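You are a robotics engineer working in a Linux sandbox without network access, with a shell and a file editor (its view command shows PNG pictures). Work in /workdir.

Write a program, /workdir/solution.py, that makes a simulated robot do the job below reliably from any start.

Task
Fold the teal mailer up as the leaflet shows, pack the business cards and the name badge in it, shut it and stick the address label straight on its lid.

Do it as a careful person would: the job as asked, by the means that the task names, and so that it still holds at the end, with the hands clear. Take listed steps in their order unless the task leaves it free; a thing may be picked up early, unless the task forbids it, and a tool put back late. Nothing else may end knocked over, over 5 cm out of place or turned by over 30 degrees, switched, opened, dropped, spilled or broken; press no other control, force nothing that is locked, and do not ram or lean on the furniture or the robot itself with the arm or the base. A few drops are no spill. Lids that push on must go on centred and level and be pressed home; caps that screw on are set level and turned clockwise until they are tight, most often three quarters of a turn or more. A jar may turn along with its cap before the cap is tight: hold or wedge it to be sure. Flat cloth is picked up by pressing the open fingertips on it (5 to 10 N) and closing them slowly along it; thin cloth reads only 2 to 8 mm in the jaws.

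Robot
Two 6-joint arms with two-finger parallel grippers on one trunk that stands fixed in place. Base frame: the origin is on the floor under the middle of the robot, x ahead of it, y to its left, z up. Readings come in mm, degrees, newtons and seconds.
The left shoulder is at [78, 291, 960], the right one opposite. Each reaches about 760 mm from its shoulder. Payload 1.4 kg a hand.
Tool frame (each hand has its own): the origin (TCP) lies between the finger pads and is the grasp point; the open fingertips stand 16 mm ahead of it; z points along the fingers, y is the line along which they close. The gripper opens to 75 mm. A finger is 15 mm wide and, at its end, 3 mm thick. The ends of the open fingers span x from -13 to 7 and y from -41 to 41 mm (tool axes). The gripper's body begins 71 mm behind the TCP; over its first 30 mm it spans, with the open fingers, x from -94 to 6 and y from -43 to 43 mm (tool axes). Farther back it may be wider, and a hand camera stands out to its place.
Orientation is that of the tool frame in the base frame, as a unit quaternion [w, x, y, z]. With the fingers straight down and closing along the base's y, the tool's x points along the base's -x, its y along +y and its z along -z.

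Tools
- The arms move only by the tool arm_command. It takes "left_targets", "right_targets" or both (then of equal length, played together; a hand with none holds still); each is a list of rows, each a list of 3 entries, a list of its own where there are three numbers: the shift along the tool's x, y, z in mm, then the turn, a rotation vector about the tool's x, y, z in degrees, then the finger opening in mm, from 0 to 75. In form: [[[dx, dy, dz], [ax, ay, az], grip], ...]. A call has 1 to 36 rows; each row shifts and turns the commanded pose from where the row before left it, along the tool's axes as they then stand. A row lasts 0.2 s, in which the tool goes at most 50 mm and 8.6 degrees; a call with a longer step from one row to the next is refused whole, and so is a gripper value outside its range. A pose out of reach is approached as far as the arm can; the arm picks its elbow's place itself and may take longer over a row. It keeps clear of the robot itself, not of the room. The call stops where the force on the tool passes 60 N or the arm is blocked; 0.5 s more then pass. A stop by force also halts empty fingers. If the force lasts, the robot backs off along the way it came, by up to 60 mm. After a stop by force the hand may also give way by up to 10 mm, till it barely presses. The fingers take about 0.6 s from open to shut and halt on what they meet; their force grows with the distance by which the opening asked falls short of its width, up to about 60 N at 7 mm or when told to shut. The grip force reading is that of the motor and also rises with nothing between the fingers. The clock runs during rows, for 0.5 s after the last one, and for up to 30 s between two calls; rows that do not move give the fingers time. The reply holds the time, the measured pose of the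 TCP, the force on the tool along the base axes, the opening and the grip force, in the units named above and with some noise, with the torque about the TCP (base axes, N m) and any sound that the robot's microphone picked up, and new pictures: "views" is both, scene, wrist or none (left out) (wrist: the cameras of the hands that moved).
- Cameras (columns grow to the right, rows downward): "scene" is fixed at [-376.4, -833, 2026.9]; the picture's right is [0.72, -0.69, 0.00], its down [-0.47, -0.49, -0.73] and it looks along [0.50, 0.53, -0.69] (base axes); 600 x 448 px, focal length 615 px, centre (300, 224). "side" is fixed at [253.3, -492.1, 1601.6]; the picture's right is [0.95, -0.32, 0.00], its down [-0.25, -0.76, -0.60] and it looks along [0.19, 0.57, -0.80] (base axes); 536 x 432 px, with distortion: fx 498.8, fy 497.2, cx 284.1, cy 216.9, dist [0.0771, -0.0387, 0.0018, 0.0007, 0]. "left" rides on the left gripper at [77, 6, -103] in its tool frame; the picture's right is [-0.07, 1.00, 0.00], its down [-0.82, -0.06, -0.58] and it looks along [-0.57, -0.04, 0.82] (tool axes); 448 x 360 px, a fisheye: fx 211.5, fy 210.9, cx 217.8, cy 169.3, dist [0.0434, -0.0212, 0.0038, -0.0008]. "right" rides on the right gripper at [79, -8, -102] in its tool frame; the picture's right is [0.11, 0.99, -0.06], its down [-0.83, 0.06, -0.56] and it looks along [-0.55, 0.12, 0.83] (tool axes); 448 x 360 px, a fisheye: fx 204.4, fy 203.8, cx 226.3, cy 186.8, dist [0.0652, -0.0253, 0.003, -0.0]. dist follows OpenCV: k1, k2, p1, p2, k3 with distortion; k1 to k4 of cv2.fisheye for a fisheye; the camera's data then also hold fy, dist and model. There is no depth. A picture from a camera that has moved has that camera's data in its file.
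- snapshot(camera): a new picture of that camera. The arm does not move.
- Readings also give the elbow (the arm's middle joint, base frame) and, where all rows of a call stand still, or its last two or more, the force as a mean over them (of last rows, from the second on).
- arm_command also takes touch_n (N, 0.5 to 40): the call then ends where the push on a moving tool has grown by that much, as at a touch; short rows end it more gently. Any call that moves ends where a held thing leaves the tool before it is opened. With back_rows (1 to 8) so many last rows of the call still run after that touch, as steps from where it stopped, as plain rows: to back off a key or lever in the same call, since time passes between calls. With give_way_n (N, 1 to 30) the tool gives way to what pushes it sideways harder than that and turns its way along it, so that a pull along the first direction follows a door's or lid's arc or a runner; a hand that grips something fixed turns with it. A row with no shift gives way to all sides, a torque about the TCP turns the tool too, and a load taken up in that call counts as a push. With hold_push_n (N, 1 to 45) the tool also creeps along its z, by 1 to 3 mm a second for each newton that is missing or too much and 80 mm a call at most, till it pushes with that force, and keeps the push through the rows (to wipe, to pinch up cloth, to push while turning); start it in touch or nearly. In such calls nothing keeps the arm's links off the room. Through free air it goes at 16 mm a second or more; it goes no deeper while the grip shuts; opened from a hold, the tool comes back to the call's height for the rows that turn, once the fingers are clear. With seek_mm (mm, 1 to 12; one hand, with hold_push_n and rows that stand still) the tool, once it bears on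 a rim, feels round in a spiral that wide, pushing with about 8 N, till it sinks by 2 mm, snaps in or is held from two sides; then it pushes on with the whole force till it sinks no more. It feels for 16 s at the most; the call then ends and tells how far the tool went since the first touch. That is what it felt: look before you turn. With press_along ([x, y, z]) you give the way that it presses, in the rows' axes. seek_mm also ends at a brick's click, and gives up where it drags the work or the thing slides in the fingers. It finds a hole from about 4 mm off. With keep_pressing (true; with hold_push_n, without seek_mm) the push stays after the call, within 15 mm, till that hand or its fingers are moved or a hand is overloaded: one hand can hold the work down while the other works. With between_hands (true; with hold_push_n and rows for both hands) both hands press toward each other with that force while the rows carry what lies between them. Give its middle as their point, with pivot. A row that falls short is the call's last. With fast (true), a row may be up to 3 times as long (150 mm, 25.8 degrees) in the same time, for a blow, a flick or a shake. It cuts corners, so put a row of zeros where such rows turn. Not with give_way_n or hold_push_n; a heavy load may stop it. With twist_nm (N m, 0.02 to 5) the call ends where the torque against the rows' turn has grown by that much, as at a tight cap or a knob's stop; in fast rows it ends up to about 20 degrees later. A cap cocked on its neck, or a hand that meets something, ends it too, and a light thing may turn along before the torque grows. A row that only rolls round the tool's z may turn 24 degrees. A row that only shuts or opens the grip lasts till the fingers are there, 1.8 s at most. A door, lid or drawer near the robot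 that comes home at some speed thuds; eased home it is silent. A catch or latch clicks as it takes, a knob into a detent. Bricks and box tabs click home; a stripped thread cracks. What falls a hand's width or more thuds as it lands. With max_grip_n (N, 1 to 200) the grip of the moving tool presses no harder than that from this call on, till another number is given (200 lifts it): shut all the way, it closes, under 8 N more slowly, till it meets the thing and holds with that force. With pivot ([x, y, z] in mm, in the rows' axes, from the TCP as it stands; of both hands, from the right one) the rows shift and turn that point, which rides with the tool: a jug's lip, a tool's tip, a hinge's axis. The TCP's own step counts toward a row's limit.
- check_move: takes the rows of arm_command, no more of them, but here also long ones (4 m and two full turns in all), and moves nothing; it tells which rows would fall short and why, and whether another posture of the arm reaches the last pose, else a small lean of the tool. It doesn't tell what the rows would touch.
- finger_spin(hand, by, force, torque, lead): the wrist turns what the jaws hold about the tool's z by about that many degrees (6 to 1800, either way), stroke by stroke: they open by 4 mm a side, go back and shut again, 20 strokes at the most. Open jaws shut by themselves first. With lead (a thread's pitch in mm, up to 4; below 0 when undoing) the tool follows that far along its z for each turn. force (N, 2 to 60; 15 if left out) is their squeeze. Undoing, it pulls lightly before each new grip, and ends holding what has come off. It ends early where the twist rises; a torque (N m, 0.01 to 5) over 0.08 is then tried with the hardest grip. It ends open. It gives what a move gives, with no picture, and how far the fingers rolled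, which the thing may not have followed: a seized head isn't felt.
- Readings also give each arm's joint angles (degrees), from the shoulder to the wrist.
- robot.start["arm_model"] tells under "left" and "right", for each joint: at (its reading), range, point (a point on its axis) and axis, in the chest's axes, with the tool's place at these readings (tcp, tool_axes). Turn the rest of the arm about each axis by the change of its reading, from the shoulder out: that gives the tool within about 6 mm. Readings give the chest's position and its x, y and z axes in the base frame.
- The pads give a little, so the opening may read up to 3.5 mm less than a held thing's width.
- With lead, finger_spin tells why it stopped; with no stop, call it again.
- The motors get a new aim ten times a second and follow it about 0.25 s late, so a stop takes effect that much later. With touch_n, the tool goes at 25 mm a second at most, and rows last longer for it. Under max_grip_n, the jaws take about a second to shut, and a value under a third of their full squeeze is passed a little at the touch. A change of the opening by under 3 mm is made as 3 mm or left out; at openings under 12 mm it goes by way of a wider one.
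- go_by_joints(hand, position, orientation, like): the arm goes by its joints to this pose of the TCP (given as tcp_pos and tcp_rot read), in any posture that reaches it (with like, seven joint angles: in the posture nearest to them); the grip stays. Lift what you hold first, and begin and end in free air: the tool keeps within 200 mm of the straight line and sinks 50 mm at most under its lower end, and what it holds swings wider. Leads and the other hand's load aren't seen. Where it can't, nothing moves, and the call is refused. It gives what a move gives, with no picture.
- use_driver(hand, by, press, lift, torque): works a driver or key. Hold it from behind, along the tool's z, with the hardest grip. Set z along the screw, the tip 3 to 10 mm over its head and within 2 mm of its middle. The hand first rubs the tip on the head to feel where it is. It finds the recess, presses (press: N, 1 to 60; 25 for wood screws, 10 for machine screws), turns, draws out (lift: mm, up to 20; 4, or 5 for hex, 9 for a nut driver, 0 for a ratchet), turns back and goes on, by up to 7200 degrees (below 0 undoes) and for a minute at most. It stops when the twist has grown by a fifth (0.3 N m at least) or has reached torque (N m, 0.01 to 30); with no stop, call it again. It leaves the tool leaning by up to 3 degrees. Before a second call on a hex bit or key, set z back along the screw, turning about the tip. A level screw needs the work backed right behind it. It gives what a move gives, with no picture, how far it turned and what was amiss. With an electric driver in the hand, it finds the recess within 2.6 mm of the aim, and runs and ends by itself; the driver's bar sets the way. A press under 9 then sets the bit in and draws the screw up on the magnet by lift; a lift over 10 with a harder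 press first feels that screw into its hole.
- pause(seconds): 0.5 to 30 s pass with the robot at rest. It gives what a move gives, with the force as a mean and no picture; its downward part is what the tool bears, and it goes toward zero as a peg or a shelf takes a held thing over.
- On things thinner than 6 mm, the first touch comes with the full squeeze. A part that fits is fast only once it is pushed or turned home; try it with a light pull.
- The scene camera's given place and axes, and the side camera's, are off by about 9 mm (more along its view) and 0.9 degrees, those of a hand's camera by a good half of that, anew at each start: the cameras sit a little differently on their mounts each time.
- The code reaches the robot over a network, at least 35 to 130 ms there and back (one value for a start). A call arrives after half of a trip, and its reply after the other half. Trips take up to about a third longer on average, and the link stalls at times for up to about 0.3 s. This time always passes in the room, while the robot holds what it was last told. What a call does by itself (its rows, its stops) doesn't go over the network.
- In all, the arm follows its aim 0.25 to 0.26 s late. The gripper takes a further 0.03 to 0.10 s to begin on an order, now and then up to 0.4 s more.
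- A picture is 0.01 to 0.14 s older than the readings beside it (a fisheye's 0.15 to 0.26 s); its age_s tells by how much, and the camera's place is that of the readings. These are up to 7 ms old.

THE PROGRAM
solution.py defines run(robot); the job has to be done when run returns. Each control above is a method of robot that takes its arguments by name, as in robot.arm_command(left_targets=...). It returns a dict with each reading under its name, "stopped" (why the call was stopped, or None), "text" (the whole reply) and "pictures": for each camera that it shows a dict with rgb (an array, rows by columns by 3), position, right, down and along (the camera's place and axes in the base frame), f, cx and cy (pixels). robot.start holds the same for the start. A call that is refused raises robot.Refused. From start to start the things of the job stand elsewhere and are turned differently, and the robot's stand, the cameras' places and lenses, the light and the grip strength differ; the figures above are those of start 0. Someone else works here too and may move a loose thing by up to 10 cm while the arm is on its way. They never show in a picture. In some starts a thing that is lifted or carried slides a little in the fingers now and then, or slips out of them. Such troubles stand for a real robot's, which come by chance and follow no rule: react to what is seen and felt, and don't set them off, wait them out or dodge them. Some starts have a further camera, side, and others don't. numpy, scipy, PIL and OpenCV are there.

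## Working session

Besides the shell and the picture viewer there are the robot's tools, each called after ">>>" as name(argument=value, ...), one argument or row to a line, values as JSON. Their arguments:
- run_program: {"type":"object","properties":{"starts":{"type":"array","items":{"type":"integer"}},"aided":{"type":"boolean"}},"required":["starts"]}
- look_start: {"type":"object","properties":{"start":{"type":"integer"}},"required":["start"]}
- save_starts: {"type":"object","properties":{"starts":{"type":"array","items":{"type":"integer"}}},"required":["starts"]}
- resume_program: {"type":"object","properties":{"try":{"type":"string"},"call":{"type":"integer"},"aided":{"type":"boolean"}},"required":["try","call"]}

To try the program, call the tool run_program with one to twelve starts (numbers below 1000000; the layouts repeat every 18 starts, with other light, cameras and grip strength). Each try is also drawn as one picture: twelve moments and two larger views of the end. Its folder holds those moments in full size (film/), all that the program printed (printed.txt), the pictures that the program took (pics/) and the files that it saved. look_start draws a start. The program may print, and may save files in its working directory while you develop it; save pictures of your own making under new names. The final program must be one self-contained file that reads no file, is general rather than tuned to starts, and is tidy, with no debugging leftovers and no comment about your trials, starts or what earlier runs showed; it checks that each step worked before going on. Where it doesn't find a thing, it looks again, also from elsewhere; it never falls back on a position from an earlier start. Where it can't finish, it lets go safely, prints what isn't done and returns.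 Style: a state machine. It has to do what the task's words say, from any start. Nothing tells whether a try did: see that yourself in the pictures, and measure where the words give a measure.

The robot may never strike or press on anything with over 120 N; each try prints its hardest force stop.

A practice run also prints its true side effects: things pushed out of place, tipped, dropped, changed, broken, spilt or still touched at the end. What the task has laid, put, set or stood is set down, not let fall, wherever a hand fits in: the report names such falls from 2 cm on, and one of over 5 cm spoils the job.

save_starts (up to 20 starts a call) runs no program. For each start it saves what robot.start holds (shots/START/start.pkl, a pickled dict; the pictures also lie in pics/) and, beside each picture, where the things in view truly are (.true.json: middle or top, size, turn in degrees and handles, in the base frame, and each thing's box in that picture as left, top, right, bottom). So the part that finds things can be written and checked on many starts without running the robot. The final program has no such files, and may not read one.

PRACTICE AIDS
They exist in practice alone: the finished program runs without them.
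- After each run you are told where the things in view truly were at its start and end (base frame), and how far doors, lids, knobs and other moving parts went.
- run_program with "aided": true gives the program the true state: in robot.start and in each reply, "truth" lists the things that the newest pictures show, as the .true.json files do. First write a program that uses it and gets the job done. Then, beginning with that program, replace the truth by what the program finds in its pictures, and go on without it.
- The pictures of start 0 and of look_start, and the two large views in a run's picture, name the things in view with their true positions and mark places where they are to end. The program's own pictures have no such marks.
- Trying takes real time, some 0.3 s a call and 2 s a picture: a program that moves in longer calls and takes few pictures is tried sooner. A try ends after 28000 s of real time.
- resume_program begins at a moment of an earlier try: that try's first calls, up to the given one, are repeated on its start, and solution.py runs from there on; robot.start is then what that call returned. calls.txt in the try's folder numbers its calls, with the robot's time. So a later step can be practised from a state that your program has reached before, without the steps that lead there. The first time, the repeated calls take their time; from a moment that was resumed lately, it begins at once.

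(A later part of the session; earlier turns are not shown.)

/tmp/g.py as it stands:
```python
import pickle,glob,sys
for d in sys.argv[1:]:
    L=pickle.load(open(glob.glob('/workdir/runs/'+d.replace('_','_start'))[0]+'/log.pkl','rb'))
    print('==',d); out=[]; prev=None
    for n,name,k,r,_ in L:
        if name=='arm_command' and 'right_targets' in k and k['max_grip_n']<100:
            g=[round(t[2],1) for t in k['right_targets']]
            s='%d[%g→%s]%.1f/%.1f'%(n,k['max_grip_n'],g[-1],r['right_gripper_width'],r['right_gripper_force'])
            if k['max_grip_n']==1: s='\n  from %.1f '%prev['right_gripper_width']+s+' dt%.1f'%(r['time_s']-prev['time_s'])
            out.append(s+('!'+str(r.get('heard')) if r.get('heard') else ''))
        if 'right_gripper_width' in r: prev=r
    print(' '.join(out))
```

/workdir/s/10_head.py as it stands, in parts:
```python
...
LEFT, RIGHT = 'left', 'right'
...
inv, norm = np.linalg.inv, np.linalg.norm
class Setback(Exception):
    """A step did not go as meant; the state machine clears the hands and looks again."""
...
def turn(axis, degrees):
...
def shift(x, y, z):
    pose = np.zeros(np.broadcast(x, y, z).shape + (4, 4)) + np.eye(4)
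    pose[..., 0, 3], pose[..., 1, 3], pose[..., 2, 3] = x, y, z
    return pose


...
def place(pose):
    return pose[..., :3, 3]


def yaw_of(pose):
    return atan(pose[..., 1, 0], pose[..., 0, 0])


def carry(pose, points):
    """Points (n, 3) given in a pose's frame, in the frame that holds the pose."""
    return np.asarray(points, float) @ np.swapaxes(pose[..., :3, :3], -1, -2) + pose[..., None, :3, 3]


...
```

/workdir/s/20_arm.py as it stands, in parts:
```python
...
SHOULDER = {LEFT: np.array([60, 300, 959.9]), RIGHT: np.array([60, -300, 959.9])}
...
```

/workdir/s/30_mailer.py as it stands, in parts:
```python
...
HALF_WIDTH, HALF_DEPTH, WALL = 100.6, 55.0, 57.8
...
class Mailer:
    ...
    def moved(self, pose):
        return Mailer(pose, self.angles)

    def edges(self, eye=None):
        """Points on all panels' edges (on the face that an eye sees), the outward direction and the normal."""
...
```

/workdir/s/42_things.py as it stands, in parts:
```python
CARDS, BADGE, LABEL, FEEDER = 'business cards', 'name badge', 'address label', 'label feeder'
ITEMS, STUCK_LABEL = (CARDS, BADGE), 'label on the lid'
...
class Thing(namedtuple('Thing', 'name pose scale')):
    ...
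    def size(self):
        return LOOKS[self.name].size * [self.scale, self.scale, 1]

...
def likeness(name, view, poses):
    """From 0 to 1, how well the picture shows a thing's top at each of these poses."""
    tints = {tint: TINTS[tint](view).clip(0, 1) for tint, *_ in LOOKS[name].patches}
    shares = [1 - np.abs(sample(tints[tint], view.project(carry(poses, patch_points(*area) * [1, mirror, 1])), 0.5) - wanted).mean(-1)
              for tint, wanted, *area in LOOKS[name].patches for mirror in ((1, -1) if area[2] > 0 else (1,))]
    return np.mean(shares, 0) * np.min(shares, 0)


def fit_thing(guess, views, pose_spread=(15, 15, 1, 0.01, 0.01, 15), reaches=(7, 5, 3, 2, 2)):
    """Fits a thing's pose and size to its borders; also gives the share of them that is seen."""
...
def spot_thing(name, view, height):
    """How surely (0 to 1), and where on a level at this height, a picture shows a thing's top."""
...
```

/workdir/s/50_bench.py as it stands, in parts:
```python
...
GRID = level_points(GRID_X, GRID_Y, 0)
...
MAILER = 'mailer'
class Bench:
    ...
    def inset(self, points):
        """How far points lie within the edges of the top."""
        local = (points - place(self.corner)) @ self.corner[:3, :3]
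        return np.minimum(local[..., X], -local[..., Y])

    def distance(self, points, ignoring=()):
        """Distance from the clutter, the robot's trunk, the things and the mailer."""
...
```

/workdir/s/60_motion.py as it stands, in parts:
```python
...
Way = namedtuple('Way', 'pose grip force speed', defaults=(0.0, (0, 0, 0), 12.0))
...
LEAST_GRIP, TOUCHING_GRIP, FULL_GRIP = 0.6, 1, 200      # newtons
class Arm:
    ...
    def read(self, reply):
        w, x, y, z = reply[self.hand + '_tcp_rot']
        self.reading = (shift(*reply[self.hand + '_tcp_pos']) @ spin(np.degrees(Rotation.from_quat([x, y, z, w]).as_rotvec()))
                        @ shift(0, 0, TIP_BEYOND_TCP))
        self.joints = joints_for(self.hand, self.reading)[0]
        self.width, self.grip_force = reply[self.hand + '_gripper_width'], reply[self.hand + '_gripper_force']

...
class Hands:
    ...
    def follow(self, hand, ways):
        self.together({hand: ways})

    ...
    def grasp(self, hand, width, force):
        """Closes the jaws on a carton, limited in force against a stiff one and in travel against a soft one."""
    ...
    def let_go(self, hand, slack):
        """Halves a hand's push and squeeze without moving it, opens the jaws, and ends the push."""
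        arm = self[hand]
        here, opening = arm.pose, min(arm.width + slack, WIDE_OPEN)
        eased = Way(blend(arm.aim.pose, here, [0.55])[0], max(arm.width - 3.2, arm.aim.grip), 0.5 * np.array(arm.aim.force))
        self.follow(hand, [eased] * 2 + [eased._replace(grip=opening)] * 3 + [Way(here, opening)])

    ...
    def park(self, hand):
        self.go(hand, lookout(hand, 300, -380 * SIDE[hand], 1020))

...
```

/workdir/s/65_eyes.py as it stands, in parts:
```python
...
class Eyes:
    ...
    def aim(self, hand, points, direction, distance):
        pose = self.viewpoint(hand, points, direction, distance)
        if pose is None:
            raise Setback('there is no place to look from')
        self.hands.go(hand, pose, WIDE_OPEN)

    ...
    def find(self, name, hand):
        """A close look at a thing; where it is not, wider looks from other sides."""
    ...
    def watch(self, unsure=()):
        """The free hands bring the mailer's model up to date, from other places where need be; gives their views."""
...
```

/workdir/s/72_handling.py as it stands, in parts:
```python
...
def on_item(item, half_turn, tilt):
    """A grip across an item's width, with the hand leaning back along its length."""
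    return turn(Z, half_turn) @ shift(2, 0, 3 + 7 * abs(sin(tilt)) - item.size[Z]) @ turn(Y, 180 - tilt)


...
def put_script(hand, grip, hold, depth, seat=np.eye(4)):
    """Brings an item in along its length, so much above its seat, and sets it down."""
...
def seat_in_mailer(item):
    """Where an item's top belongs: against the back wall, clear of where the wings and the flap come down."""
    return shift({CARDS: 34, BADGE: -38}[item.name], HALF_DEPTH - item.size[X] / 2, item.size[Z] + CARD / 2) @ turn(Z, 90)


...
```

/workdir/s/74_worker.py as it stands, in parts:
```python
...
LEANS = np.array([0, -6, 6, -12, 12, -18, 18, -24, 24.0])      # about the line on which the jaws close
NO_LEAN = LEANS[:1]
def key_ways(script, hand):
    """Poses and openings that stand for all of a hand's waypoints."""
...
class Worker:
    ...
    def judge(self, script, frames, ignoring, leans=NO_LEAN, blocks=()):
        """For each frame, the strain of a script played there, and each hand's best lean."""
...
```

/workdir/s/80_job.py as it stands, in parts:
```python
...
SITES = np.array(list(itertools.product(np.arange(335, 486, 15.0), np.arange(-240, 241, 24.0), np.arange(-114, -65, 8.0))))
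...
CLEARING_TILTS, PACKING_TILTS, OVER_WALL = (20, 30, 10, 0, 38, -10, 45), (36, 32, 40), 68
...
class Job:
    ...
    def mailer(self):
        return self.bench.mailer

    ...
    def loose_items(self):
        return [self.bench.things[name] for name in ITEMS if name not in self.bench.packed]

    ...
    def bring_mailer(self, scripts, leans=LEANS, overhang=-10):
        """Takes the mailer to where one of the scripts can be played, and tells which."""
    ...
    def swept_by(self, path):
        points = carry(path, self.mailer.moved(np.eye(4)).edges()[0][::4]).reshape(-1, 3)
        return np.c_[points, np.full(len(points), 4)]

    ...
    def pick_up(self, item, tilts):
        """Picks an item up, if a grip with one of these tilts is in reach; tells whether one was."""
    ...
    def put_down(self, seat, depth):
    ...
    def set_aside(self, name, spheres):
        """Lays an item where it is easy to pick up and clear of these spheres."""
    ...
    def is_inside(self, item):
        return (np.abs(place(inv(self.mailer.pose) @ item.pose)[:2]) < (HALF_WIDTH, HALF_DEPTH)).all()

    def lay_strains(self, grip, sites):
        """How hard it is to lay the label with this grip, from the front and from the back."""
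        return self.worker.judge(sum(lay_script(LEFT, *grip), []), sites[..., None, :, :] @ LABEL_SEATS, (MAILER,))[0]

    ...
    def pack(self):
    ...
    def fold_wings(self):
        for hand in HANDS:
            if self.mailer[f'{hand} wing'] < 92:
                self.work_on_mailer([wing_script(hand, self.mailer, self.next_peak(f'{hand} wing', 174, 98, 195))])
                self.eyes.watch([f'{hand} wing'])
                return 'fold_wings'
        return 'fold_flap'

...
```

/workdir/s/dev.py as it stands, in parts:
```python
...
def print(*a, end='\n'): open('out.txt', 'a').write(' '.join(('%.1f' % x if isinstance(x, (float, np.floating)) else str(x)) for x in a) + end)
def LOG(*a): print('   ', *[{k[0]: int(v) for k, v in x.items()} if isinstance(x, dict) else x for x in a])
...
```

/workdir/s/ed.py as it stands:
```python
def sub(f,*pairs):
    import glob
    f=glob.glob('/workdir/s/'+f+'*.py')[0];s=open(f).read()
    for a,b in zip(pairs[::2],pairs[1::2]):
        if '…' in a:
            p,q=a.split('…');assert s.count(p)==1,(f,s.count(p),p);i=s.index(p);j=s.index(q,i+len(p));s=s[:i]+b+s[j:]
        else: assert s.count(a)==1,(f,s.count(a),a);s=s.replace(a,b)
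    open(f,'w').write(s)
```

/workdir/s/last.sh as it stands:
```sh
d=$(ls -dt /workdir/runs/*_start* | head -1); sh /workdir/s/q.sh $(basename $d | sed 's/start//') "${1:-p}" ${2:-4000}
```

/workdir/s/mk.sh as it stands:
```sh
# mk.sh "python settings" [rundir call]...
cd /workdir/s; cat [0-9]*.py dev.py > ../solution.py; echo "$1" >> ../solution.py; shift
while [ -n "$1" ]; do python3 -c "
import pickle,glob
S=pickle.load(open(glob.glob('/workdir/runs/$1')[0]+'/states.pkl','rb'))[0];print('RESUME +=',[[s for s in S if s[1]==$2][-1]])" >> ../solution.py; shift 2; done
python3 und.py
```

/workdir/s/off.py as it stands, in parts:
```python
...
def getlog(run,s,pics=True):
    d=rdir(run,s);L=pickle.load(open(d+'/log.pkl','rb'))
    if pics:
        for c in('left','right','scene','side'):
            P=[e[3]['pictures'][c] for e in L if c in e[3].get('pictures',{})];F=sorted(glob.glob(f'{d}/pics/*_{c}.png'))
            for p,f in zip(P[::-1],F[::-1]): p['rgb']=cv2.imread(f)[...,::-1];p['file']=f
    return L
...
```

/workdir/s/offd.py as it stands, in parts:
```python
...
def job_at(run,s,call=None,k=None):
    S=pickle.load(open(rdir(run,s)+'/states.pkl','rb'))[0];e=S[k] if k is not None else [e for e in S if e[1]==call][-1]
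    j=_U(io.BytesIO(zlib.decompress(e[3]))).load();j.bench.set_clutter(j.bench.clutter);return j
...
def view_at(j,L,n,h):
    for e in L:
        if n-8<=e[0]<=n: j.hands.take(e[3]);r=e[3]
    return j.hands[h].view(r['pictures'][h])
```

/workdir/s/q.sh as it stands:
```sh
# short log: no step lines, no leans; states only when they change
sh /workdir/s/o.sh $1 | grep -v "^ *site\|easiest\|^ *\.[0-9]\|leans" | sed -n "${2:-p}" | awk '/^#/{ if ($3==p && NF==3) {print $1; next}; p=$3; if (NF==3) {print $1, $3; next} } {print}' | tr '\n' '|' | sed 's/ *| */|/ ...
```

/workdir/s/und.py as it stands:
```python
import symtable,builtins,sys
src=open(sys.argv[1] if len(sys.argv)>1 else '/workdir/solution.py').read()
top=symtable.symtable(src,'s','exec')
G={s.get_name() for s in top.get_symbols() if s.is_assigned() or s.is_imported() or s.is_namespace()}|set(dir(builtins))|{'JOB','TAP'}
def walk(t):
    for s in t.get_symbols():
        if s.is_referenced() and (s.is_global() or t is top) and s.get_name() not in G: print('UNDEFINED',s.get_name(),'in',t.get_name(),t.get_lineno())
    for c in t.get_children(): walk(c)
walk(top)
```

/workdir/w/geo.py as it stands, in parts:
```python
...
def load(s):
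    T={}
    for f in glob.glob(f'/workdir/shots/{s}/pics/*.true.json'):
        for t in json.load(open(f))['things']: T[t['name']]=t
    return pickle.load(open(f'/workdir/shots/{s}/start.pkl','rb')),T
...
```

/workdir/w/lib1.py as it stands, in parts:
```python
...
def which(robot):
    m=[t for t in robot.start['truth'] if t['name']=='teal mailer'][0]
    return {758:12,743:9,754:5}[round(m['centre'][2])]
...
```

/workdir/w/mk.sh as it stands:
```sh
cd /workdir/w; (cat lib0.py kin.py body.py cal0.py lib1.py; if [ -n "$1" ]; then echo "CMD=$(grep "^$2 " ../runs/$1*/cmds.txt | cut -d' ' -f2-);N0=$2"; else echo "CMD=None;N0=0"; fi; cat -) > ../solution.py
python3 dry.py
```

```bash
cd /workdir/s && sed -n 19,72p 76_shove.py; cat > /tmp/e.py <<'EOF'
from ed import sub
sub('20', "TRUNK_BLOCKS = (…\n\n# An arm's errors", """TRUNK_BLOCKS = ((shift(25, 0, 868), (145, 445, 30)), (shift(25, 0, 830), (138, 410, 30)),
                (shift(0, 0, 600), (70, 70, 260)), (shift(-60, 0, 1300), (45, 45, 420)),
                (shift(75, 300, 945), (42, 42, 55)), (shift(75, -300, 945), (42, 42, 55)))""")
sub('60', "    def grasp(self, hand, width, force):…    def let_go(", '''    def grasp(self, hand, width, force):
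        """Closes the jaws on a carton a little farther each time, so as not to dent it, till they can lift it."""
        arm, pose = self[hand], self[hand].aim.pose
        for opening in width - np.arange(0.4, 5.5, 0.4):
            for squeeze in (TOUCHING_GRIP, force):
                arm.squeeze = squeeze
                self.follow(hand, [Way(pose, opening)] * 3)
            LOG('g', arm.width, arm.grip_force)
            if arm.width > width + 3:           # the fingertips drag on the bench
                pose = shift(0, 0, 1) @ pose
            elif arm.grip_force > 0.45 * force:
                self.follow(hand, [Way(shift(0, 0, 10) @ pose, opening)])
                LOG('grasp', width - opening, arm.width, arm.grip_force)
                if arm.grip_force > 0.4 * force:
                    return
            self.follow(hand, [Way(pose, opening)] + [Way(pose, width + 12)] * 2)
        raise Setback(f'the {hand} hand finds nothing to hold')

''',
"= 0.6, 1, 200 ", "= 0.5, 1, 200 ", "        self.held_width = 0.0\n", "", " and self.width < self.held_width - 0.4", "")
sub('50', "        self.set_clutter(np.where(GRID[..., X] > 650", "        self.vain_tries = Counter()     # at setting each item aside, in a row\n        self.set_clutter(np.where(GRID[..., X] > 650",
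"    def set_clutter(", '''    @property
    def movable(self):
        """What need not be kept clear of in planning, since it can be got out of the way."""
        return (MAILER,) + tuple(name for name in ITEMS if self.vain_tries[name] < 3)

    def set_clutter(''')
sub('74', "self.judge(script, sites, (MAILER,) + ITEMS, leans", "self.judge(script, sites, self.bench.movable, leans")
sub('76', "bench.distance(ground, (MAILER,) + ITEMS)", "bench.distance(ground, bench.movable)")
sub('80', "self.bench.distance(points, (MAILER,) + ITEMS)", "self.bench.distance(points, self.bench.movable)",
"    def best_site(", '''    def lanes(self, sites):
        """The room that the mailer at these places leaves the right arm on its way out to the loose items."""
        points = carry(sites, self.mailer.moved(np.eye(4)).edges()[0][::10])[..., :2]
        way = np.vstack([np.linspace(place(item.pose), SHOULDER[RIGHT], 10)[:4, :2] for item in self.loose_items()])
        return np.min([norm(points - point, axis=-1).min(-1) for point in way], 0)

    def best_site(''',
"    def bring_mailer(…        if site is not None:\n            self.carry_mailer", '''    def bring_mailer(self, scripts, leans=LEANS, overhang=-10, lane=0):
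        """Takes the mailer to where one of the scripts can be played, and tells which."""
        def jutting(poses):
            return -self.bench.inset(carry(poses, [(x, -HALF_DEPTH, 0) for x in (-HALF_WIDTH, HALF_WIDTH)])).min(-1)

        sites = shift(SITES[:, 0], SITES[:, 1], place(self.mailer.pose)[Z]) @ turn(Z, SITES[:, 2])
        sites, fits_here = sites[jutting(sites) < overhang], jutting(self.mailer.pose) < overhang + 10
        if lane:
            lanes = self.lanes(sites)
            lane = min(lane, np.percentile(lanes, 70))
            sites, fits_here = sites[lanes >= lane], fits_here and self.lanes(self.mailer.pose) > lane - 25
        site, choice = self.best_site(scripts, sites, fits_here, leans)
''',
"frame @ key_ways(script, hand)[0])", "frame @ key_ways(script, hand)[0] @ turn(Y, leans[hand]))",
"        for name in [item.name for item in self.loose_items()]:", "        for name in [item.name for item in self.loose_items() if item.name in self.bench.movable]:",
"                self.set_aside(name, spheres)\n", "                self.bench.vain_tries[name] += 1\n                self.set_aside(name, spheres)\n                self.bench.vain_tries[name] = 0\n",
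"OVER_WALL, seat)], NO_LEAN)", "OVER_WALL, seat)], NO_LEAN,\n                              lane=60 + 15 * self.visits['pack'])")
EOF
PYTHONPATH=. python3 /tmp/e.py; sh mk.sh "STOP='fold_wings'" 129_start198 572 129_start203 374 129_start200 418
```

```text
class Slider:
    """Moves the flat blank with two fingertips, set into opposite inside corners of its outline or else pressed on it."""
    DRAG = 1.4

    def __init__(self, worker):
        self.worker, self.hands, self.bench = worker, worker.hands, worker.bench

    def hardship(self, poses):
        """For each of these poses of the blank: the cost of passing it, and the room at each pair of corners."""
        bench, ground = self.bench, GRID + [0, 0, self.bench.height + 5]

        def on_map(values, points):
            return sample(values, ((points[..., :2] - GRID[0, 0, :2]) / CELL)[..., ::-1], values.min())

        fixed = bench.distance(ground, (MAILER,) + ITEMS)
        rim, nooks, landings = carry(poses, RIM), carry(poses, NOOKS[:, 0]), carry(poses, NOOKS[:, 1])
        rooms = [(nooks[:, NOOK_PAIRS[:, 0], Y] - nooks[:, NOOK_PAIRS[:, 1], Y] - 110) / 3]
        for k, hand in enumerate(HANDS):
            room = np.min([fixed - 40, bench.inset(ground) - 26, 655 - norm((ground - SHOULDER[hand])[..., :2], axis=-1)], 0)
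            rooms.append(np.minimum(on_map(room, nooks), on_map(room, landings))[:, NOOK_PAIRS[:, k]])
        return (1 + 0.02 * np.maximum(28 - on_map(fixed, rim).min(1), 0) ** 2
                + 0.03 * np.clip(25 - on_map(bench.distance(ground, (MAILER,)), rim).min(1), 0, 25)
                + np.maximum(90 - bench.inset(place(poses @ shift(*BLANK_BALANCE))), 0)), np.int8(np.min(rooms, 0).clip(-120, 0))

    def path(self, goal):
        """Poses of the blank, from where it lies to the goal."""
        axes = np.arange(300, 641, 20.0), np.arange(-340, 341, 20.0), np.arange(0, 360, 10.0)
        states = np.stack(np.meshgrid(*axes, indexing='ij'), -1)
        index, states = np.arange(states.size // 3).reshape(states.shape[:3]), states.reshape(-1, 3)

        def poses_of(states):
            return shift(states[:, 0], states[:, 1], place(goal)[Z]) @ turn(Z, states[:, 2]) @ inv(shift(*BLANK_MIDDLE))

        def lengths(steps):
            return norm(np.c_[steps[:, :2], 2.8 * wrap(steps[:, 2])], axis=1)

        hardship, rooms = (np.concatenate(parts) for parts in zip(*(self.hardship(poses_of(part)) for part in np.array_split(states, 12))))
        sources = np.tile(index.ravel(), 27)
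        targets = np.concatenate([np.roll(index, step, (0, 1, 2)).ravel() for step in itertools.product((-1, 0, 1), repeat=3)])
        spans = lengths(states[targets] - states[sources])
        costs = spans * (hardship[sources] + hardship[targets] + np.maximum(-np.minimum(rooms[sources], rooms[targets]).max(1), 0))
        graph = csr_matrix((costs[spans < 50], (sources[spans < 50], targets[spans < 50])))
        ends = np.array([np.r_[place(pose @ shift(*BLANK_MIDDLE))[:2], yaw_of(pose)] for pose in (self.bench.mailer.pose, goal)])
        first, last = (lengths(states - end).argmin() for end in ends)
        toward = csgraph.dijkstra(graph, indices=last, return_predecessors=True)[1]
        chain = [first]
        while chain[-1] != last:
            chain.append(toward[chain[-1]])
        course = np.vstack([ends[:1], states[chain[1:-1]], ends[1:]])
        course[:, 2] = np.unwrap(course[:, 2], period=360)
        for _ in range(3):
            course[1:-1] = (course[:-2] + course[1:-1] + course[2:]) / 3
        return poses_of(course)
```

>>> resume_program(
  try="129_start198",
  call=572,
)

```text
start 198: the program ran to its end; ended at 1702 s after 157 calls; force stops 0; side effects: none; picture: runs/133_start198/film.png
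truly, at the start (base frame, mm): teal mailer middle [529.0, 61.0, 751.0], turned 86.0 degrees; business cards middle [401.0, -236.0, 759.0], turned -143.0 degrees; teal mailer inside top [525.0, 62.0, 752.0], turned 86.0 degrees; name badge middle [709.0, -113.0, 758.0], turned -91.0 degrees; address label middle [389.0, 375.0, 825.0], turned -94.0 degrees; teal mailer right lid wing middle [368.0, 186.0, 751.0], turned to 0.0 degrees (shut 90.0, open 0.0); teal mailer right back ear middle [454.0, 189.0, 751.0], turned to 0.0 degrees (shut 90.0, open 0.0); teal mailer lid middle [363.0, 72.0, 751.0], turned to -0.0 degrees (shut 90.0, open 0.0); name slat middle [422.0, -433.0, 767.0], turned -90.0 degrees; teal mailer tuck flap middle [283.0, 76.0, 751.0], turned to -0.0 degrees (shut 90.0, open 0.0); teal mailer back wall middle [445.0, 67.0, 751.0], turned to -0.0 degrees (shut 90.0, open 0.0); label feeder middle [433.0, 372.0, 787.0], turned -94.0 degrees; name slat middle [459.0, -432.0, 767.0], turned -90.0 degrees; teal mailer right outer wall middle [537.0, 191.0, 751.0], turned to -0.0 degrees (shut 90.0, open 0.0); teal mailer right wall top middle [539.0, 222.0, 751.0], turned to 0.0 degrees (shut 90.0, open 0.0); teal mailer right inner wall middle [541.0, 253.0, 751.0], turned to 0.0 degrees (shut 90.0, open 0.0)
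truly, at the end (base frame, mm): teal mailer middle [400.0, -159.0, 751.0], turned -97.0 degrees; business cards middle [407.0, -197.0, 761.0], turned 173.0 degrees; teal mailer inside top [404.0, -160.0, 752.0], turned -97.0 degrees; name badge middle [422.0, -123.0, 760.0], turned -7.0 degrees; address label middle [389.0, 375.0, 825.0], turned -94.0 degrees; teal mailer left wall top middle [412.0, -61.0, 809.0], turned to 95.7 degrees (shut 90.0, open 0.0); teal mailer left lid wing middle [471.0, -53.0, 864.0], turned to 0.6 degrees (shut 90.0, open 0.0); teal mailer left inner wall middle [412.0, -64.0, 780.0], turned to 84.6 degrees (shut 90.0, open 0.0); teal mailer lid middle [457.0, -166.0, 863.0], turned to -1.1 degrees (shut 90.0, open 0.0); teal mailer left front ear middle [382.0, -58.0, 778.0], turned to 89.5 degrees (shut 90.0, open 0.0); teal mailer left outer wall middle [413.0, -59.0, 780.0], turned to 89.6 degrees (shut 90.0, open 0.0); teal mailer tuck flap middle [441.0, -164.0, 935.0], turned to 44.8 degrees (shut 90.0, open 0.0); teal mailer left back ear middle [443.0, -65.0, 779.0], turned to 89.5 degrees (shut 90.0, open 0.0); teal mailer front wall middle [346.0, -152.0, 780.0], turned to 90.2 degrees (shut 90.0, open 0.0); teal mailer back wall middle [455.0, -166.0, 780.0], turned to 89.4 degrees (shut 90.0, open 0.0); teal mailer right wall top middle [388.0, -257.0, 809.0], turned to 95.8 degrees (shut 90.0, open 0.0)
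truly, parts that move: teal mailer right lid wing turns from 90 (shut) to 0 (open) degrees: 0 at the start, -1.3 to 3.6 on the way, 0.6 at the end; teal mailer right back ear turns from 90 (shut) to 0 (open) degrees: 0 at the start, -25 to 152.7 on the way, 89.5 at the end; teal mailer lid turns from 90 (shut) to 0 (open) degrees: -0 at the start, -3.2 to 15.5 on the way, -1.1 at the end; teal mailer tuck flap turns from 90 (shut) to 0 (open) degrees: -0 at the start, -0 to 69.4 on the way, 44.8 at the end; teal mailer back wall turns from 90 (shut) to 0 (open) degrees: -0 at the start, -0.1 to 150.9 on the way, 89.4 at the end; teal mailer right outer wall turns from 90 (shut) to 0 (open) degrees: -0 at the start, -0 to 90.5 on the way, 89.6 at the end; teal mailer right wall top turns from 90 (shut) to 0 (open) degrees: 0 at the start, -0.1 to 103.4 on the way, 95.8 at the end; teal mailer right inner wall turns from 90 (shut) to 0 (open) degrees: 0 at the start, 0 to 106.9 on the way, 83.5 at the end
```

```bash
cd /workdir/s && sh last.sh; python3 sh.py 129 200 right 0.6 4 - $(python3 - <<'EOF'
import pickle
L=pickle.load(open('/workdir/runs/129_start200/log.pkl','rb'))
print(*[e[0] for e in L if 467<e[0]<=492 and e[1]=='snapshot' and e[2]['camera']=='right'])
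EOF
); cat sh.py
```

```text
== 133_start198|#572 pack|M 395,3/-89 fr=90 ba=90 lfe=90 lbe=90 lo=90 lt=88 li=92 rfe=90 rbe=90 ro=90 rt=88 ri=92|g 52.8 10.1|grasp 0.4 52.8 10.6|M 392,1/-90|M 394,0/-90|#605|rake 108.7 [403.6 -33.8 770.9] -69.2 -57.0|pack: the business cards cannot be picked up|#608|M 394,0/-90|rake 109.2 [403.8 -33.9 770.8] -68.8 -57.0|pack: the business cards cannot be picked up|#615|M 394,0/-90|rake 109.4 [403.8 -34.1 770.7] -68.7 -57.0|pack: the business cards cannot be picked up|#622|M 396,2/-90|M 392,142/-82|#641|g 36.2 8.5|grasp 0.4 36.2 8.8|M 394,141/-82|M 393,140/-82|#665|rake 73.0 [404.4 184.4 769.1] 78.7 -57.0|pack: there is no clear way|#672|M 388,133/-80 LID=9 fl=13 lw=-10 rw=-13 ?0.06|rake 90.2 [398 175.3 769.1] 79.4 -57.0|pack: the name badge cannot be picked up|#682|M 389,133/-80 LID=-1 fl=44 lw=-3 rw=-0|rake 89.3 [397.5 175.6 769.2] 79.4 -57.0|pack: there is no clear way|#689|M 389,133/-80|M 400,-163/-98|pack: no name badge to be seen|#714|M 398,-163/-98 lw=3|#729|#729 fold_wings|#729 t1702 real 354 cpu 61 MB 204|

# sh.py run start cam scale cols crop calls...
from off import *
run,s,cam,sc,cols,crop=sys.argv[1:7];L=getlog(int(run),int(s));C=[]
for a in sys.argv[7:]: C+=list(range(*map(int,a.split(':')))) if ':' in a else [int(a)]
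ims=[]
for e in L:
    for c,p in e[3].get('pictures',{}).items():
        if e[0] in C and (c==cam or cam=='hand' and c in HANDS):
            im=p['rgb']
            if crop[0]=='@':
                *xyz,r=map(float,crop[1:].split(','));q=np.array([p['right'],p['down'],p['along']])@(np.array(xyz)-p['position']);u=Camera(p).project(np.array(xyz)) if c in HANDS else q[:2]/q[2]*p['f']+[p['cx'],p['cy']];r*=p['f']/norm(q);im=cv2.resize(cv2.getRectSubPix(np.ascontiguousarray(im),(int(2*r),int(1.6*r)),tuple(u)),(200,160),interpolation=cv2.INTER_CUBIC)
            elif crop!='-': x0,y0,x1,y1=map(int,crop.split(','));im=im[y0:y1,x0:x1]
            im=np.uint8(255*(im/max(np.percentile(im,99.5),1)).clip(0,1)**.7)
            im=cv2.resize(im,None,fx=float(sc),fy=float(sc),interpolation=cv2.INTER_CUBIC);cv2.putText(im,str(e[0]),(2,12),0,.45,(255,255,0));ims.append(im)
tile(ims,int(cols))
```

```bash
cd /workdir/s && cat > /tmp/e.py <<'EOF'
from ed import sub
sub('80', "    def is_inside(self, item):…    def lay_strains(", "",
"    def grip_costs(", '''    def is_inside(self, item):
        return len(self.locked) == 2 and (np.abs(place(inv(self.mailer.pose) @ item.pose)[:2]) < (HALF_WIDTH, HALF_DEPTH)).all()

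    def find_loose(self, name):
        """Looks for an item. One that proves to lie in the box is noted as packed, and None is given."""
        self.hands.park(LEFT)
        item = self.eyes.find(name, RIGHT)
        if not self.is_inside(item):
            return item
        self.bench.packed[name] = self.bench.things.pop(name)._replace(pose=inv(self.mailer.pose) @ item.pose)
        return None

    def grip_costs(''',
"""        self.hands.park(LEFT)
        for _ in range(5):
            item = self.eyes.find(name, RIGHT)
""", """        for _ in range(5):
            item = self.find_loose(name)
            if item is None:
                return
""",
"    def pack(self):…    def fold_wings(", '''    def pack(self):
        if not self.loose_items():
            return 'fold_wings'
        item = self.loose_items()[0]
        seat, room = seat_in_mailer(item), 15 * self.visits['pack']
        if not self.is_inside(item):
            script = put_script(RIGHT, item.size[Y], on_item(item, 0, PACKING_TILTS[0]), OVER_WALL, seat)
            self.bring_mailer([script], NO_LEAN, lane=60 + room)
        item = self.find_loose(item.name)
        if item and self.pick_up(item, PACKING_TILTS):
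            self.eyes.watch()
            self.hands.park(LEFT)
            self.put_down(self.mailer.pose @ seat, OVER_WALL)
            self.eyes.watch()
        elif item:
            self.set_aside(item.name, self.swept_by(self.mailer.pose[None]) + [0, 0, 0, room])
        return 'pack'

''')
EOF
PYTHONPATH=. python3 /tmp/e.py; sh mk.sh "STOP='fold_wings'" 129_start198 572 129_start203 374 129_start200 418
```

```text
(no output)
```

View /workdir/w/a.png

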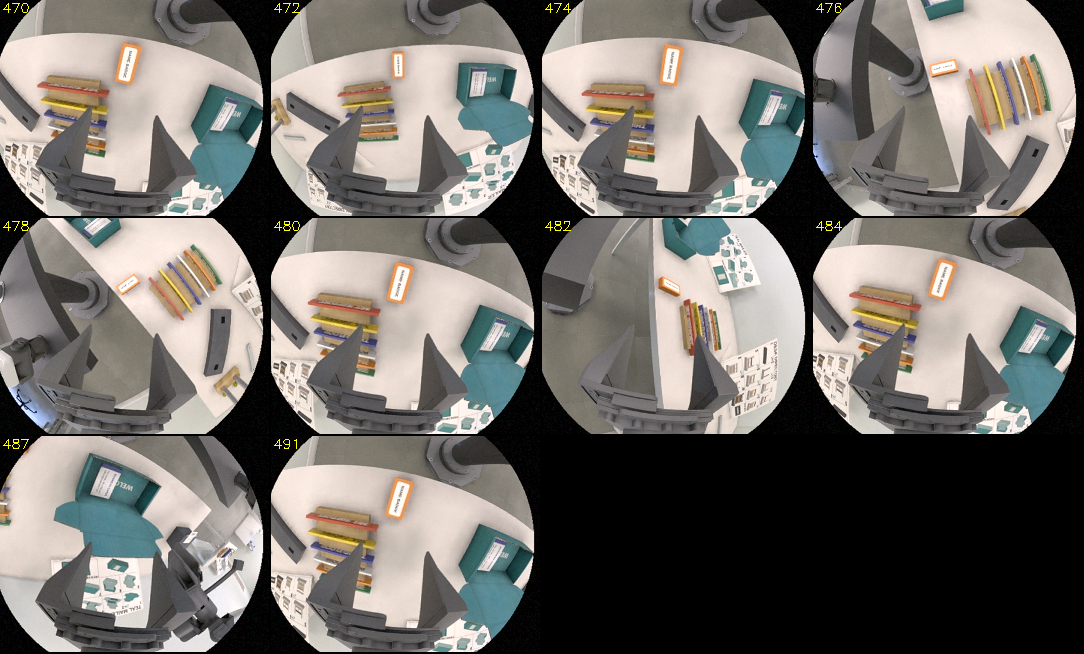

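>>> resume_program(
  try="129_start203",
  call=374,
)

```text
start 203: the program ran to its end; ended at 1006 s after 51 calls; force stops 0; side effects: none; picture: runs/134_start203/film.png
truly, at the start (base frame, mm): teal mailer middle [428.0, 38.0, 754.0], turned -95.0 degrees; business cards middle [471.0, -292.0, 762.0], turned 172.0 degrees; teal mailer inside top [432.0, 38.0, 755.0], turned -95.0 degrees; name badge middle [328.0, -326.0, 761.0], turned 157.0 degrees; address label middle [622.0, 307.0, 828.0], turned -91.0 degrees; teal mailer right front ear middle [334.0, -76.0, 754.0], turned to -0.0 degrees (shut 90.0, open 0.0); teal mailer front wall middle [345.0, 46.0, 754.0], turned to 0.0 degrees (shut 90.0, open 0.0); teal mailer left front ear middle [358.0, 168.0, 754.0], turned to -0.0 degrees (shut 90.0, open 0.0); teal mailer right inner wall middle [410.0, -153.0, 754.0], turned to 0.0 degrees (shut 90.0, open 0.0); teal mailer right wall top middle [413.0, -122.0, 754.0], turned to 0.0 degrees (shut 90.0, open 0.0); teal mailer right outer wall middle [416.0, -91.0, 754.0], turned to 0.0 degrees (shut 90.0, open 0.0); teal mailer left outer wall middle [440.0, 168.0, 754.0], turned to 0.0 degrees (shut 90.0, open 0.0); teal mailer left wall top middle [443.0, 199.0, 754.0], turned to 0.0 degrees (shut 90.0, open 0.0); teal mailer left inner wall middle [446.0, 229.0, 754.0], turned to 0.0 degrees (shut 90.0, open 0.0); teal mailer right back ear middle [498.0, -92.0, 754.0], turned to 0.0 degrees (shut 90.0, open 0.0); teal mailer left back ear middle [522.0, 152.0, 754.0], turned to 0.0 degrees (shut 90.0, open 0.0)
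truly, at the end (base frame, mm): teal mailer middle [392.0, -9.0, 754.0], turned -79.0 degrees; business cards middle [405.0, -43.0, 764.0], turned -169.0 degrees; teal mailer inside top [396.0, -8.0, 755.0], turned -79.0 degrees; name badge middle [401.0, 32.0, 763.0], turned -169.0 degrees; address label middle [622.0, 307.0, 828.0], turned -91.0 degrees; teal mailer left wall top middle [373.0, 88.0, 812.0], turned to 96.7 degrees (shut 90.0, open 0.0); teal mailer left lid wing middle [427.0, 114.0, 867.0], turned to 0.2 degrees (shut 90.0, open 0.0); teal mailer lid middle [449.0, 2.0, 866.0], turned to -0.8 degrees (shut 90.0, open 0.0); teal mailer tuck flap middle [451.0, 3.0, 946.0], turned to 1.0 degrees (shut 90.0, open 0.0); teal mailer left inner wall middle [373.0, 86.0, 783.0], turned to 83.6 degrees (shut 90.0, open 0.0); teal mailer left front ear middle [342.0, 82.0, 782.0], turned to 89.5 degrees (shut 90.0, open 0.0); teal mailer left outer wall middle [372.0, 90.0, 783.0], turned to 89.6 degrees (shut 90.0, open 0.0); teal mailer left back ear middle [404.0, 94.0, 782.0], turned to 89.5 degrees (shut 90.0, open 0.0); teal mailer front wall middle [337.0, -20.0, 783.0], turned to 89.1 degrees (shut 90.0, open 0.0); teal mailer back wall middle [446.0, 2.0, 783.0], turned to 88.9 degrees (shut 90.0, open 0.0); teal mailer right wall top middle [411.0, -106.0, 812.0], turned to 95.4 degrees (shut 90.0, open 0.0)
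truly, parts that move: teal mailer right front ear turns from 90 (shut) to 0 (open) degrees: -0 at the start, -18.8 to 150.4 on the way, 89.5 at the end; teal mailer front wall turns from 90 (shut) to 0 (open) degrees: 0 at the start, 0 to 145.9 on the way, 89.1 at the end; teal mailer left front ear turns from 90 (shut) to 0 (open) degrees: -0 at the start, -18.8 to 155.1 on the way, 89.5 at the end; teal mailer right inner wall turns from 90 (shut) to 0 (open) degrees: 0 at the start, 0 to 106 on the way, 83.8 at the end; teal mailer right wall top turns from 90 (shut) to 0 (open) degrees: 0 at the start, 0 to 97 on the way, 95.4 at the end; teal mailer right outer wall turns from 90 (shut) to 0 (open) degrees: 0 at the start, 0 to 90.6 on the way, 89.6 at the end; teal mailer left outer wall turns from 90 (shut) to 0 (open) degrees: 0 at the start, 0 to 90.5 on the way, 89.6 at the end; teal mailer left wall top turns from 90 (shut) to 0 (open) degrees: 0 at the start, -0.2 to 102.8 on the way, 96.7 at the end
```

```bash
cd /workdir/s && sh last.sh; cat 42_things.py
```

```text
== 134_start203|#374 pack|g 54.5 2.6|g 34.2 0.5|g 33.2 5.0|grasp 1.2 33.2 4.7|aside name badge [ 485 -335 769.6] 4.3 58.7|#399|g 33.2 5.7|grasp 0.4 33.2 5.7|M 382,-9/-79 fr=90 ba=90 lfe=90 lbe=90 lo=90 lt=88 li=92 rfe=90 rbe=90 ro=90 rt=88 ri=92|M 384,-9/-79|#422|#425|#425 fold_wings|#425 t1006 real 82 cpu 6 MB 146|

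CARDS, BADGE, LABEL, FEEDER = 'business cards', 'name badge', 'address label', 'label feeder'
ITEMS, STUCK_LABEL = (CARDS, BADGE), 'label on the lid'
FEEDER_BEHIND_LABEL = 44.0
TINTS = {
    'blue': lambda view: (np.log(view.colour[..., 2] / view.colour[..., :2].max(-1)) - 0.08) / 0.3,
    'orange': lambda view: (np.log(view.red / view.colour[..., 1:].max(-1)) - 0.08) / 0.3,
    'pale': lambda view: np.minimum((view.red - 0.3) / 0.25, 3 - np.ptp(np.log(view.colour), axis=-1) / 0.12),
    'light': lambda view: (view.red - 0.35) / 0.3}

# How a thing's top looks. A patch is (tint, 1 if it has the tint or 0 if not, x from, x to, y from,
# y to) and is mirrored in y. A border is (tint, 1 if the tint is inside or -1, x from, x to, y).
Looks = namedtuple('Looks', 'size patches borders')
LOOKS = {
    CARDS: Looks(np.array([90.0, 56, 18]),
                 [('blue', 1, 37, 43, -22, 22), ('pale', 1, -35, 22, -18, 18), ('blue', 0, 36, 44, 37, 47),
                  ('blue', 0, 52, 60, -25, 25), ('orange', 0, -45, 55, 20, 36)],
                 [('blue', 1, 35.3, 45, 28), ('light', 1, -45, 35.3, 28)]),
    BADGE: Looks(np.array([72.0, 36, 16]),
                 [('orange', 1, -28, 28, 15, 17), ('orange', 0, -20, 20, -5, 5), ('orange', 1, 32, 35, -12, 12),
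                  ('orange', 0, -30, 30, 40, 50), ('orange', 0, 58, 66, -15, 15)],
                 [('orange', -1, -29.6, 29.6, 10.9), ('orange', 1, -36, 36, 18)]),
    LABEL: Looks(np.array([78.0, 56, 0]),
                 [('light', 1, -12, 34, -23, 23), ('light', 0, 0, 90, 35, 50), ('light', 0, 47, 92, -25, 25),
                  ('pale', 1, -36, 36, 21, 24)],
                 [('light', 1, -39, 39, 28)]),
    STUCK_LABEL: Looks(np.array([78.0, 56, 0]),
                       [('light', 1, -15, 15, -23, 23), ('light', 0, -35, 35, 33, 45), ('light', 0, 43, 47, -22, 22),
                        ('light', 0, -47, -43, -22, 22), ('pale', 1, -36, 36, 21, 24)],
                       [('light', 1, -39, 39, 28)]),
    FEEDER: Looks(np.array([118.0, 120, 75.5]), [], [])}


class Thing(namedtuple('Thing', 'name pose scale')):
    """A thing seen. Its frame lies in the middle of its top, with x along its length."""

    @property
    def size(self):
        return LOOKS[self.name].size * [self.scale, self.scale, 1]

    def block(self):
        return self.pose @ shift(0, 0, -self.size[Z] / 2), self.size / 2

    def corners(self):
        pose, half = self.block()
        return carry(pose, half * list(itertools.product((-1, 1), repeat=3)))


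def patch_points(x0, x1, y0, y1):
    return np.array(list(itertools.product(np.linspace(x0, x1, 4), np.linspace(y0, y1, 4), [0])))


def likeness(name, view, poses):
    """From 0 to 1, how well the picture shows a thing's top at each of these poses."""
    tints = {tint: TINTS[tint](view).clip(0, 1) for tint, *_ in LOOKS[name].patches}
    shares = [1 - np.abs(sample(tints[tint], view.project(carry(poses, patch_points(*area) * [1, mirror, 1])), 0.5) - wanted).mean(-1)
              for tint, wanted, *area in LOOKS[name].patches for mirror in ((1, -1) if area[2] > 0 else (1,))]
    return np.mean(shares, 0) * np.min(shares, 0)


def fit_thing(guess, views, pose_spread=(15, 15, 1, 0.01, 0.01, 15), reaches=(7, 5, 3, 2, 2)):
    """Fits a thing's pose and size to its borders; also gives the share of them that is seen."""
    name, state, thing = guess.name, np.zeros(7), guess
    spread = np.r_[pose_spread, 0.05 if name in ITEMS else 1e-3]
    tints = [{tint: TINTS[tint](view) for tint, *_ in LOOKS[name].borders} for view in views]
    for reach in reaches:
        rows, misses, tried = [], [], 0
        for (view, images), (tint, inside, x0, x1, y) in itertools.product(zip(views, tints), LOOKS[name].borders):
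            flat, outward = along_edges([(x0, -y), (x1, -y), (x1, y), (x0, y)], 4)
            points, outward = carry(thing.pose, flat * thing.scale), outward @ thing.pose[:3, :3].T
            if name == BADGE and inside > 0:
                points[((place(view.pose) - points) * outward).sum(1) > 0, Z] -= thing.size[Z]
            pixels, normals, gains = view.across(points, np.cross(thing.pose[:3, 2], outward), outward)
            steps = np.linspace(-1, 1, 21) * max(reach * np.median(norm(gains, axis=1)), 2)
            before, after = (sample(images[tint], pixels[:, None] + (steps[:, None] + d) * normals[:, None], np.nan) for d in (-0.7, 0.7))
            fall = np.nan_to_num(inside * (before - after))
            found, miss = peaks(fall, fall, steps, 0.1)
            levers = points - place(thing.pose)
            rows.append(np.c_[gains, np.radians(np.cross(levers, gains)), (gains * (flat @ thing.pose[:3, :3].T)).sum(1)][found])
            misses.append(miss[found])
            tried += len(points)
        rows, misses = np.vstack(rows), np.concatenate(misses)
        step, _ = robust_step(rows, misses, state, spread, max(reach / 3, 0.8), 2.5)
        state += step
        thing = Thing(name, nudge(guess.pose, state), guess.scale + state[6])
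    return (np.abs(misses - rows @ step) < 1.5).sum() / tried, thing


def spot_thing(name, view, height):
    """How surely (0 to 1), and where on a level at this height, a picture shows a thing's top."""
    tint, _, *area = LOOKS[name].patches[0]
    level = level_points(np.arange(200, 840, 4.0), np.arange(-720, 640, 4.0), height)
    tinted = sample(TINTS[tint](view).clip(0, 1), view.project(level))
    lone = (tinted - cv2.blur(tinted, (27, 27))) * (unit(place(view.pose) - level)[..., Z] > 0.45)
    lone = cv2.blur(lone, (max(1, int(min(area[1] - area[0], area[3] - area[2]) / 5)),) * 2).ravel()
    anchors = level.reshape(-1, 3)[np.argsort(-lone)[:np.clip((lone > 0.35).sum(), 1, 900)]]
    poses = (shift(*anchors.T)[:, None] @ turn(Z, np.arange(0, 360, 12)) @ shift(*-patch_points(*area).mean(0))).reshape(-1, 4, 4)
    scores, finds = likeness(name, view, poses), []
    for _ in range(4):
        best = scores.argmax()
        share, thing = fit_thing(Thing(name, poses[best], 1.0), [view])
        finds.append((scores[best] * share ** 4, thing))
        scores[norm(place(poses) - place(poses[best]), axis=1) < 60] = 0
    return max(finds, key=lambda find: find[0])
```

```bash
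cd /workdir/s && python3 /tmp/g.py 134_203 133_198 132_200 | cut -c1-200; cat > /tmp/k.py <<'EOF'
exec(open('offd.py').read())
j=job_at(129,200,467);L=getlog(129,200)
for n in (470,472,474,476,480,484,491):
    v=view_at(j,L,n,'right');s,t=spot_thing(BADGE,v,place(j.bench.things[BADGE].pose)[Z]);sh,t2=fit_thing(t,[v])
    print(n,'%.2f'%s,place(t.pose),'%.0f %.2f'%(yaw_of(t.pose),t.scale),'share %.2f'%sh,'like %.2f'%likeness(BADGE,v,t.pose[None])[0])
EOF
python3 /tmp/k.py
```

```text
== 134_203

  from 57.0 385[1→34.4]54.5/2.2 dt6.0 386[4→34.4]54.5/2.6 387[4→46.8]47.5/0.3 
  from 47.5 388[1→34.0]43.5/1.8 dt6.0 389[4→34.0]34.2/0.5 390[4→46.8]47.2/0.0 
  from 47.2 391[1→33.6]33.2/4.5 dt1.9 392[4→33.6]33.2/5.0 393[4→33.6]33.2/4.7 394[4→33.6]33.2/4.7 395[4→33.6]33.2/4.9 396[4→33.6]33.2/4.4 397[4→33.6]33.2/5.2 398[4→33.6]33.2/4.8 399[4→49.6]49.2/0.0 
  from 57.0 407[1→34.4]33.2/5.7 dt2.5 408[4→34.4]33.2/5.7 409[4→34.4]33.2/5.7 410[4→34.4]33.2/5.0 414[4→34.4]33.2/5.3 415[4→34.4]33.2/5.8 416[4→34.4]33.2/5.5 417[4→34.4]33.2/5.2 418[4→50.4]50.2/0.0
== 133_198

  from 74.9 591[1→53.3]52.8/10.5 dt2.1 592[10→53.3]52.8/10.1 593[10→53.3]52.8/10.6 594[10→53.3]52.8/10.5 598[10→53.3]52.8/10.5 599[10→53.3]52.8/10.6 600[10→53.3]52.8/10.7 601[10→69.3]69.6/0.1 
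  from 59.8 650[1→37.0]36.2/8.8 dt2.4 651[4→37.0]36.2/8.5 652[4→37.0]36.2/8.8 653[4→37.0]36.2/8.3 657[4→37.0]36.2/8.6 658[4→37.0]36.2/8.8 659[4→37.0]36.2/9.0 660[4→37.0]36.2/8.7 661[4→53.0]53.3/0.0
== 132_200

  from 57.0 151[1→34.4]35.1/0.1 dt2.3 152[4→34.4]35.1/0.1 153[4→46.8]47.0/0.1 
  from 47.0 154[1→34.0]32.6/4.8 dt2.0 155[4→34.0]32.6/4.3 156[4→34.0]32.6/4.6 157[4→34.0]32.6/3.9 158[4→34.0]32.6/4.3 159[4→50.0]49.6/0.1 
  from 56.6 167[1→34.2]34.8/0.1 dt2.4 168[4→34.2]34.8/0.2 169[4→46.6]46.6/0.1 
  from 46.6 170[1→33.8]32.6/3.8 dt1.5 171[4→33.8]32.6/4.8 172[4→33.8]32.6/4.7 173[4→33.8]32.6/3.8 174[4→33.8]32.6/4.6 175[4→49.8]49.6/0.1 
  from 57.0 183[1→34.1]32.6/3.5 dt2.3 184[4→34.1]32.6/3.5 185[4→34.1]32.6/3.8 186[4→34.1]32.6/3.4 187[4→34.1]32.6/3.1 188[4→50.1]50.7/0.1 
  from 56.6 195[1→34.2]34.8/0.0 dt2.4 196[4→34.2]34.8/0.0 197[4→46.6]46.6/0.2 
  from 46.6 198[1→33.8]32.2/4.7 dt1.5 199[4→33.8]32.2/4.6 200[4→33.8]32.2/5.0 201[4→33.8]32.2/4.5 202[4→33.8]32.2/4.9 203[4→49.8]50.3/0.2 
  from 55.9 210[1→34.1]34.0/0.0 dt2.4 211[4→34.1]34.0/0.1 212[4→46.5]47.0/0.0 
  from 47.0 213[1→33.7]34.0/0.1 dt1.7 214[4→33.7]34.0/0.1 215[4→46.5]45.9/0.1 
  from 45.9 216[1→33.3]31.8/4.8 dt1.8 217[4→33.3]31.8/5.1 218[4→33.3]31.8/4.9 219[4→33.3]31.8/4.5 220[4→33.3]31.8/4.5 221[4→33.3]31.8/4.4 222[4→49.3]48.8/0.1 
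  from 57.0 230[1→34.0]32.6/1.2 dt2.9 231[4→34.0]32.6/1.3 232[4→34.0]32.6/1.0 233[4→34.0]32.6/1.5 234[4→34.0]32.6/1.3 235[4→50.0]50.3/0.1
470 0.26 [ 362.6 -292.7  760.9] -178 0.95 share 0.92 like 0.43
472 0.44 [ 362.5 -292.1  761. ] -179 0.96 share 1.00 like 0.45
474 0.22 [ 362.5 -292.9  760.9] -178 0.96 share 0.89 like 0.43
476 0.18 [ 363.3 -291.9  760.9] -178 0.96 share 0.83 like 0.42
480 0.22 [ 362.3 -292.2  760.9] -178 0.96 share 0.95 like 0.42
484 0.25 [ 362.8 -291.3  760.9] 2 0.96 share 0.96 like 0.44
491 0.24 [ 362.7 -293.4  760.9] -179 0.96 share 0.86 like 0.43
```

```bash
cd /workdir/s && cat > /tmp/k.py <<'EOF'
exec(open('offd.py').read())
for run in (129,134):
    j=job_at(129,203,374);L=getlog(run,203)
    for e in L:
        if 374<e[0]<412 and e[1]=='snapshot' and e[2]['camera']=='right':
            n=e[0];v=view_at(j,L,n,'right');s,t=spot_thing(BADGE,v,place(j.bench.things[BADGE].pose)[Z])
            print(run,n,'%.2f'%s,place(t.pose),'%.0f %.2f'%(yaw_of(t.pose),t.size[1]),place(v.pose))
EOF
python3 /tmp/k.py; sed -n 1,25p off.py | cut -c1-220
```

```text
129 377 0.91 [ 319.7 -326.5  769.7] 157 37.06 [ 279.  -321.4  971.9]
129 380 0.92 [ 319.5 -326.6  769.7] 157 37.00 [ 279.9 -321.5  967.4]
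129 383 0.49 [ 323.5 -327.7  769.8] 156 37.08 [ 212.3 -285.8  884.3]
129 400 0.00 [ 405.2 -231.3  769.7] -168 35.98 [ 317.9 -148.7 1064.7]
129 404 0.91 [ 319.9 -326.9  769.7] 156 37.10 [ 277.2 -317.3  967.4]
129 407 0.86 [ 320.  -326.3  769.7] 156 36.99 [ 278.4 -323.8  960.3]
129 410 0.42 [ 323.9 -327.6  769.8] 157 37.13 [ 212.7 -284.6  884.4]
134 377 0.65 [ 319.8 -326.4  769.6] -24 34.68 [ 279.2 -321.4  972.2]
134 380 0.67 [ 319.6 -326.4  769.6] -23 34.82 [ 280.6 -321.5  967.4]
134 383 0.59 [ 325.2 -327.4  769.5] 157 35.04 [ 212.4 -285.6  884.3]
134 402 0.55 [ 482.9 -333.6  769.6] -4 34.83 [ 436.  -328.5  969.1]
134 405 0.47 [ 488.3 -335.9  769.4] 176 34.88 [ 350.4 -328.2  851. ]
# offline helpers: exec the modules, load a run's log as views
import glob,pickle,sys,os,time
exec(''.join(open(f).read() for f in sorted(glob.glob('/workdir/s/[0-9]*.py'))))
np.set_printoptions(precision=2,suppress=True,linewidth=200)
def rdir(run,s): return glob.glob(f'/workdir/runs/{run:03d}_start{s}')[0]
def starts(run): return sorted(int(d.split('start')[1]) for d in glob.glob(f'/workdir/runs/{run:03d}_start*'))
def getlog(run,s,pics=True):
    d=rdir(run,s);L=pickle.load(open(d+'/log.pkl','rb'))
    if pics:
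        for c in('left','right','scene','side'):
            P=[e[3]['pictures'][c] for e in L if c in e[3].get('pictures',{})];F=sorted(glob.glob(f'{d}/pics/*_{c}.png'))
            for p,f in zip(P[::-1],F[::-1]): p['rgb']=cv2.imread(f)[...,::-1];p['file']=f
    return L
def getviews(L,arms=None):
    arms=arms or {h:Arm(h,L[0][3]) for h in HANDS};V=[];T={}
    for n,name,k,r,_ in L:
        for t in r.get('truth',[]): T[t['name']]=t
        for h in HANDS:
            if h+'_tcp_pos' in r: arms[h].read(r)
            if name!='start' and h in r.get('pictures',{}): v=arms[h].view(r['pictures'][h]);v.n=n;v.T=dict(T);v.file=r['pictures'][h]['file'];V.append(v)
    return arms,V,T
CEN={'teal mailer':(0,0),'lid':(0,166.7),'tuck flap':(0,246.5),'back wall':(0,83.9),'front wall':(0,-83.9)}
for sd,sg in SIDE.items():
    for n,(x,y) in {'lid wing':(114.2,168.2),'back ear':(122.6,82.4),'front ear':(122.6,-82.4),'outer wall':(129.8,0),'wall top':(161.2,0),'inner wall':(192,0)}.items(): CEN[sd+' '+n]=(sg*x,y)
def flatpose(T):
```

>>> save_starts(
  starts=[203],
)

```text
shots/203: start.pkl, pics/000_scene.true.json, pics/000_right.true.json, pics/000_left.true.json, pics/000_side.true.json
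```

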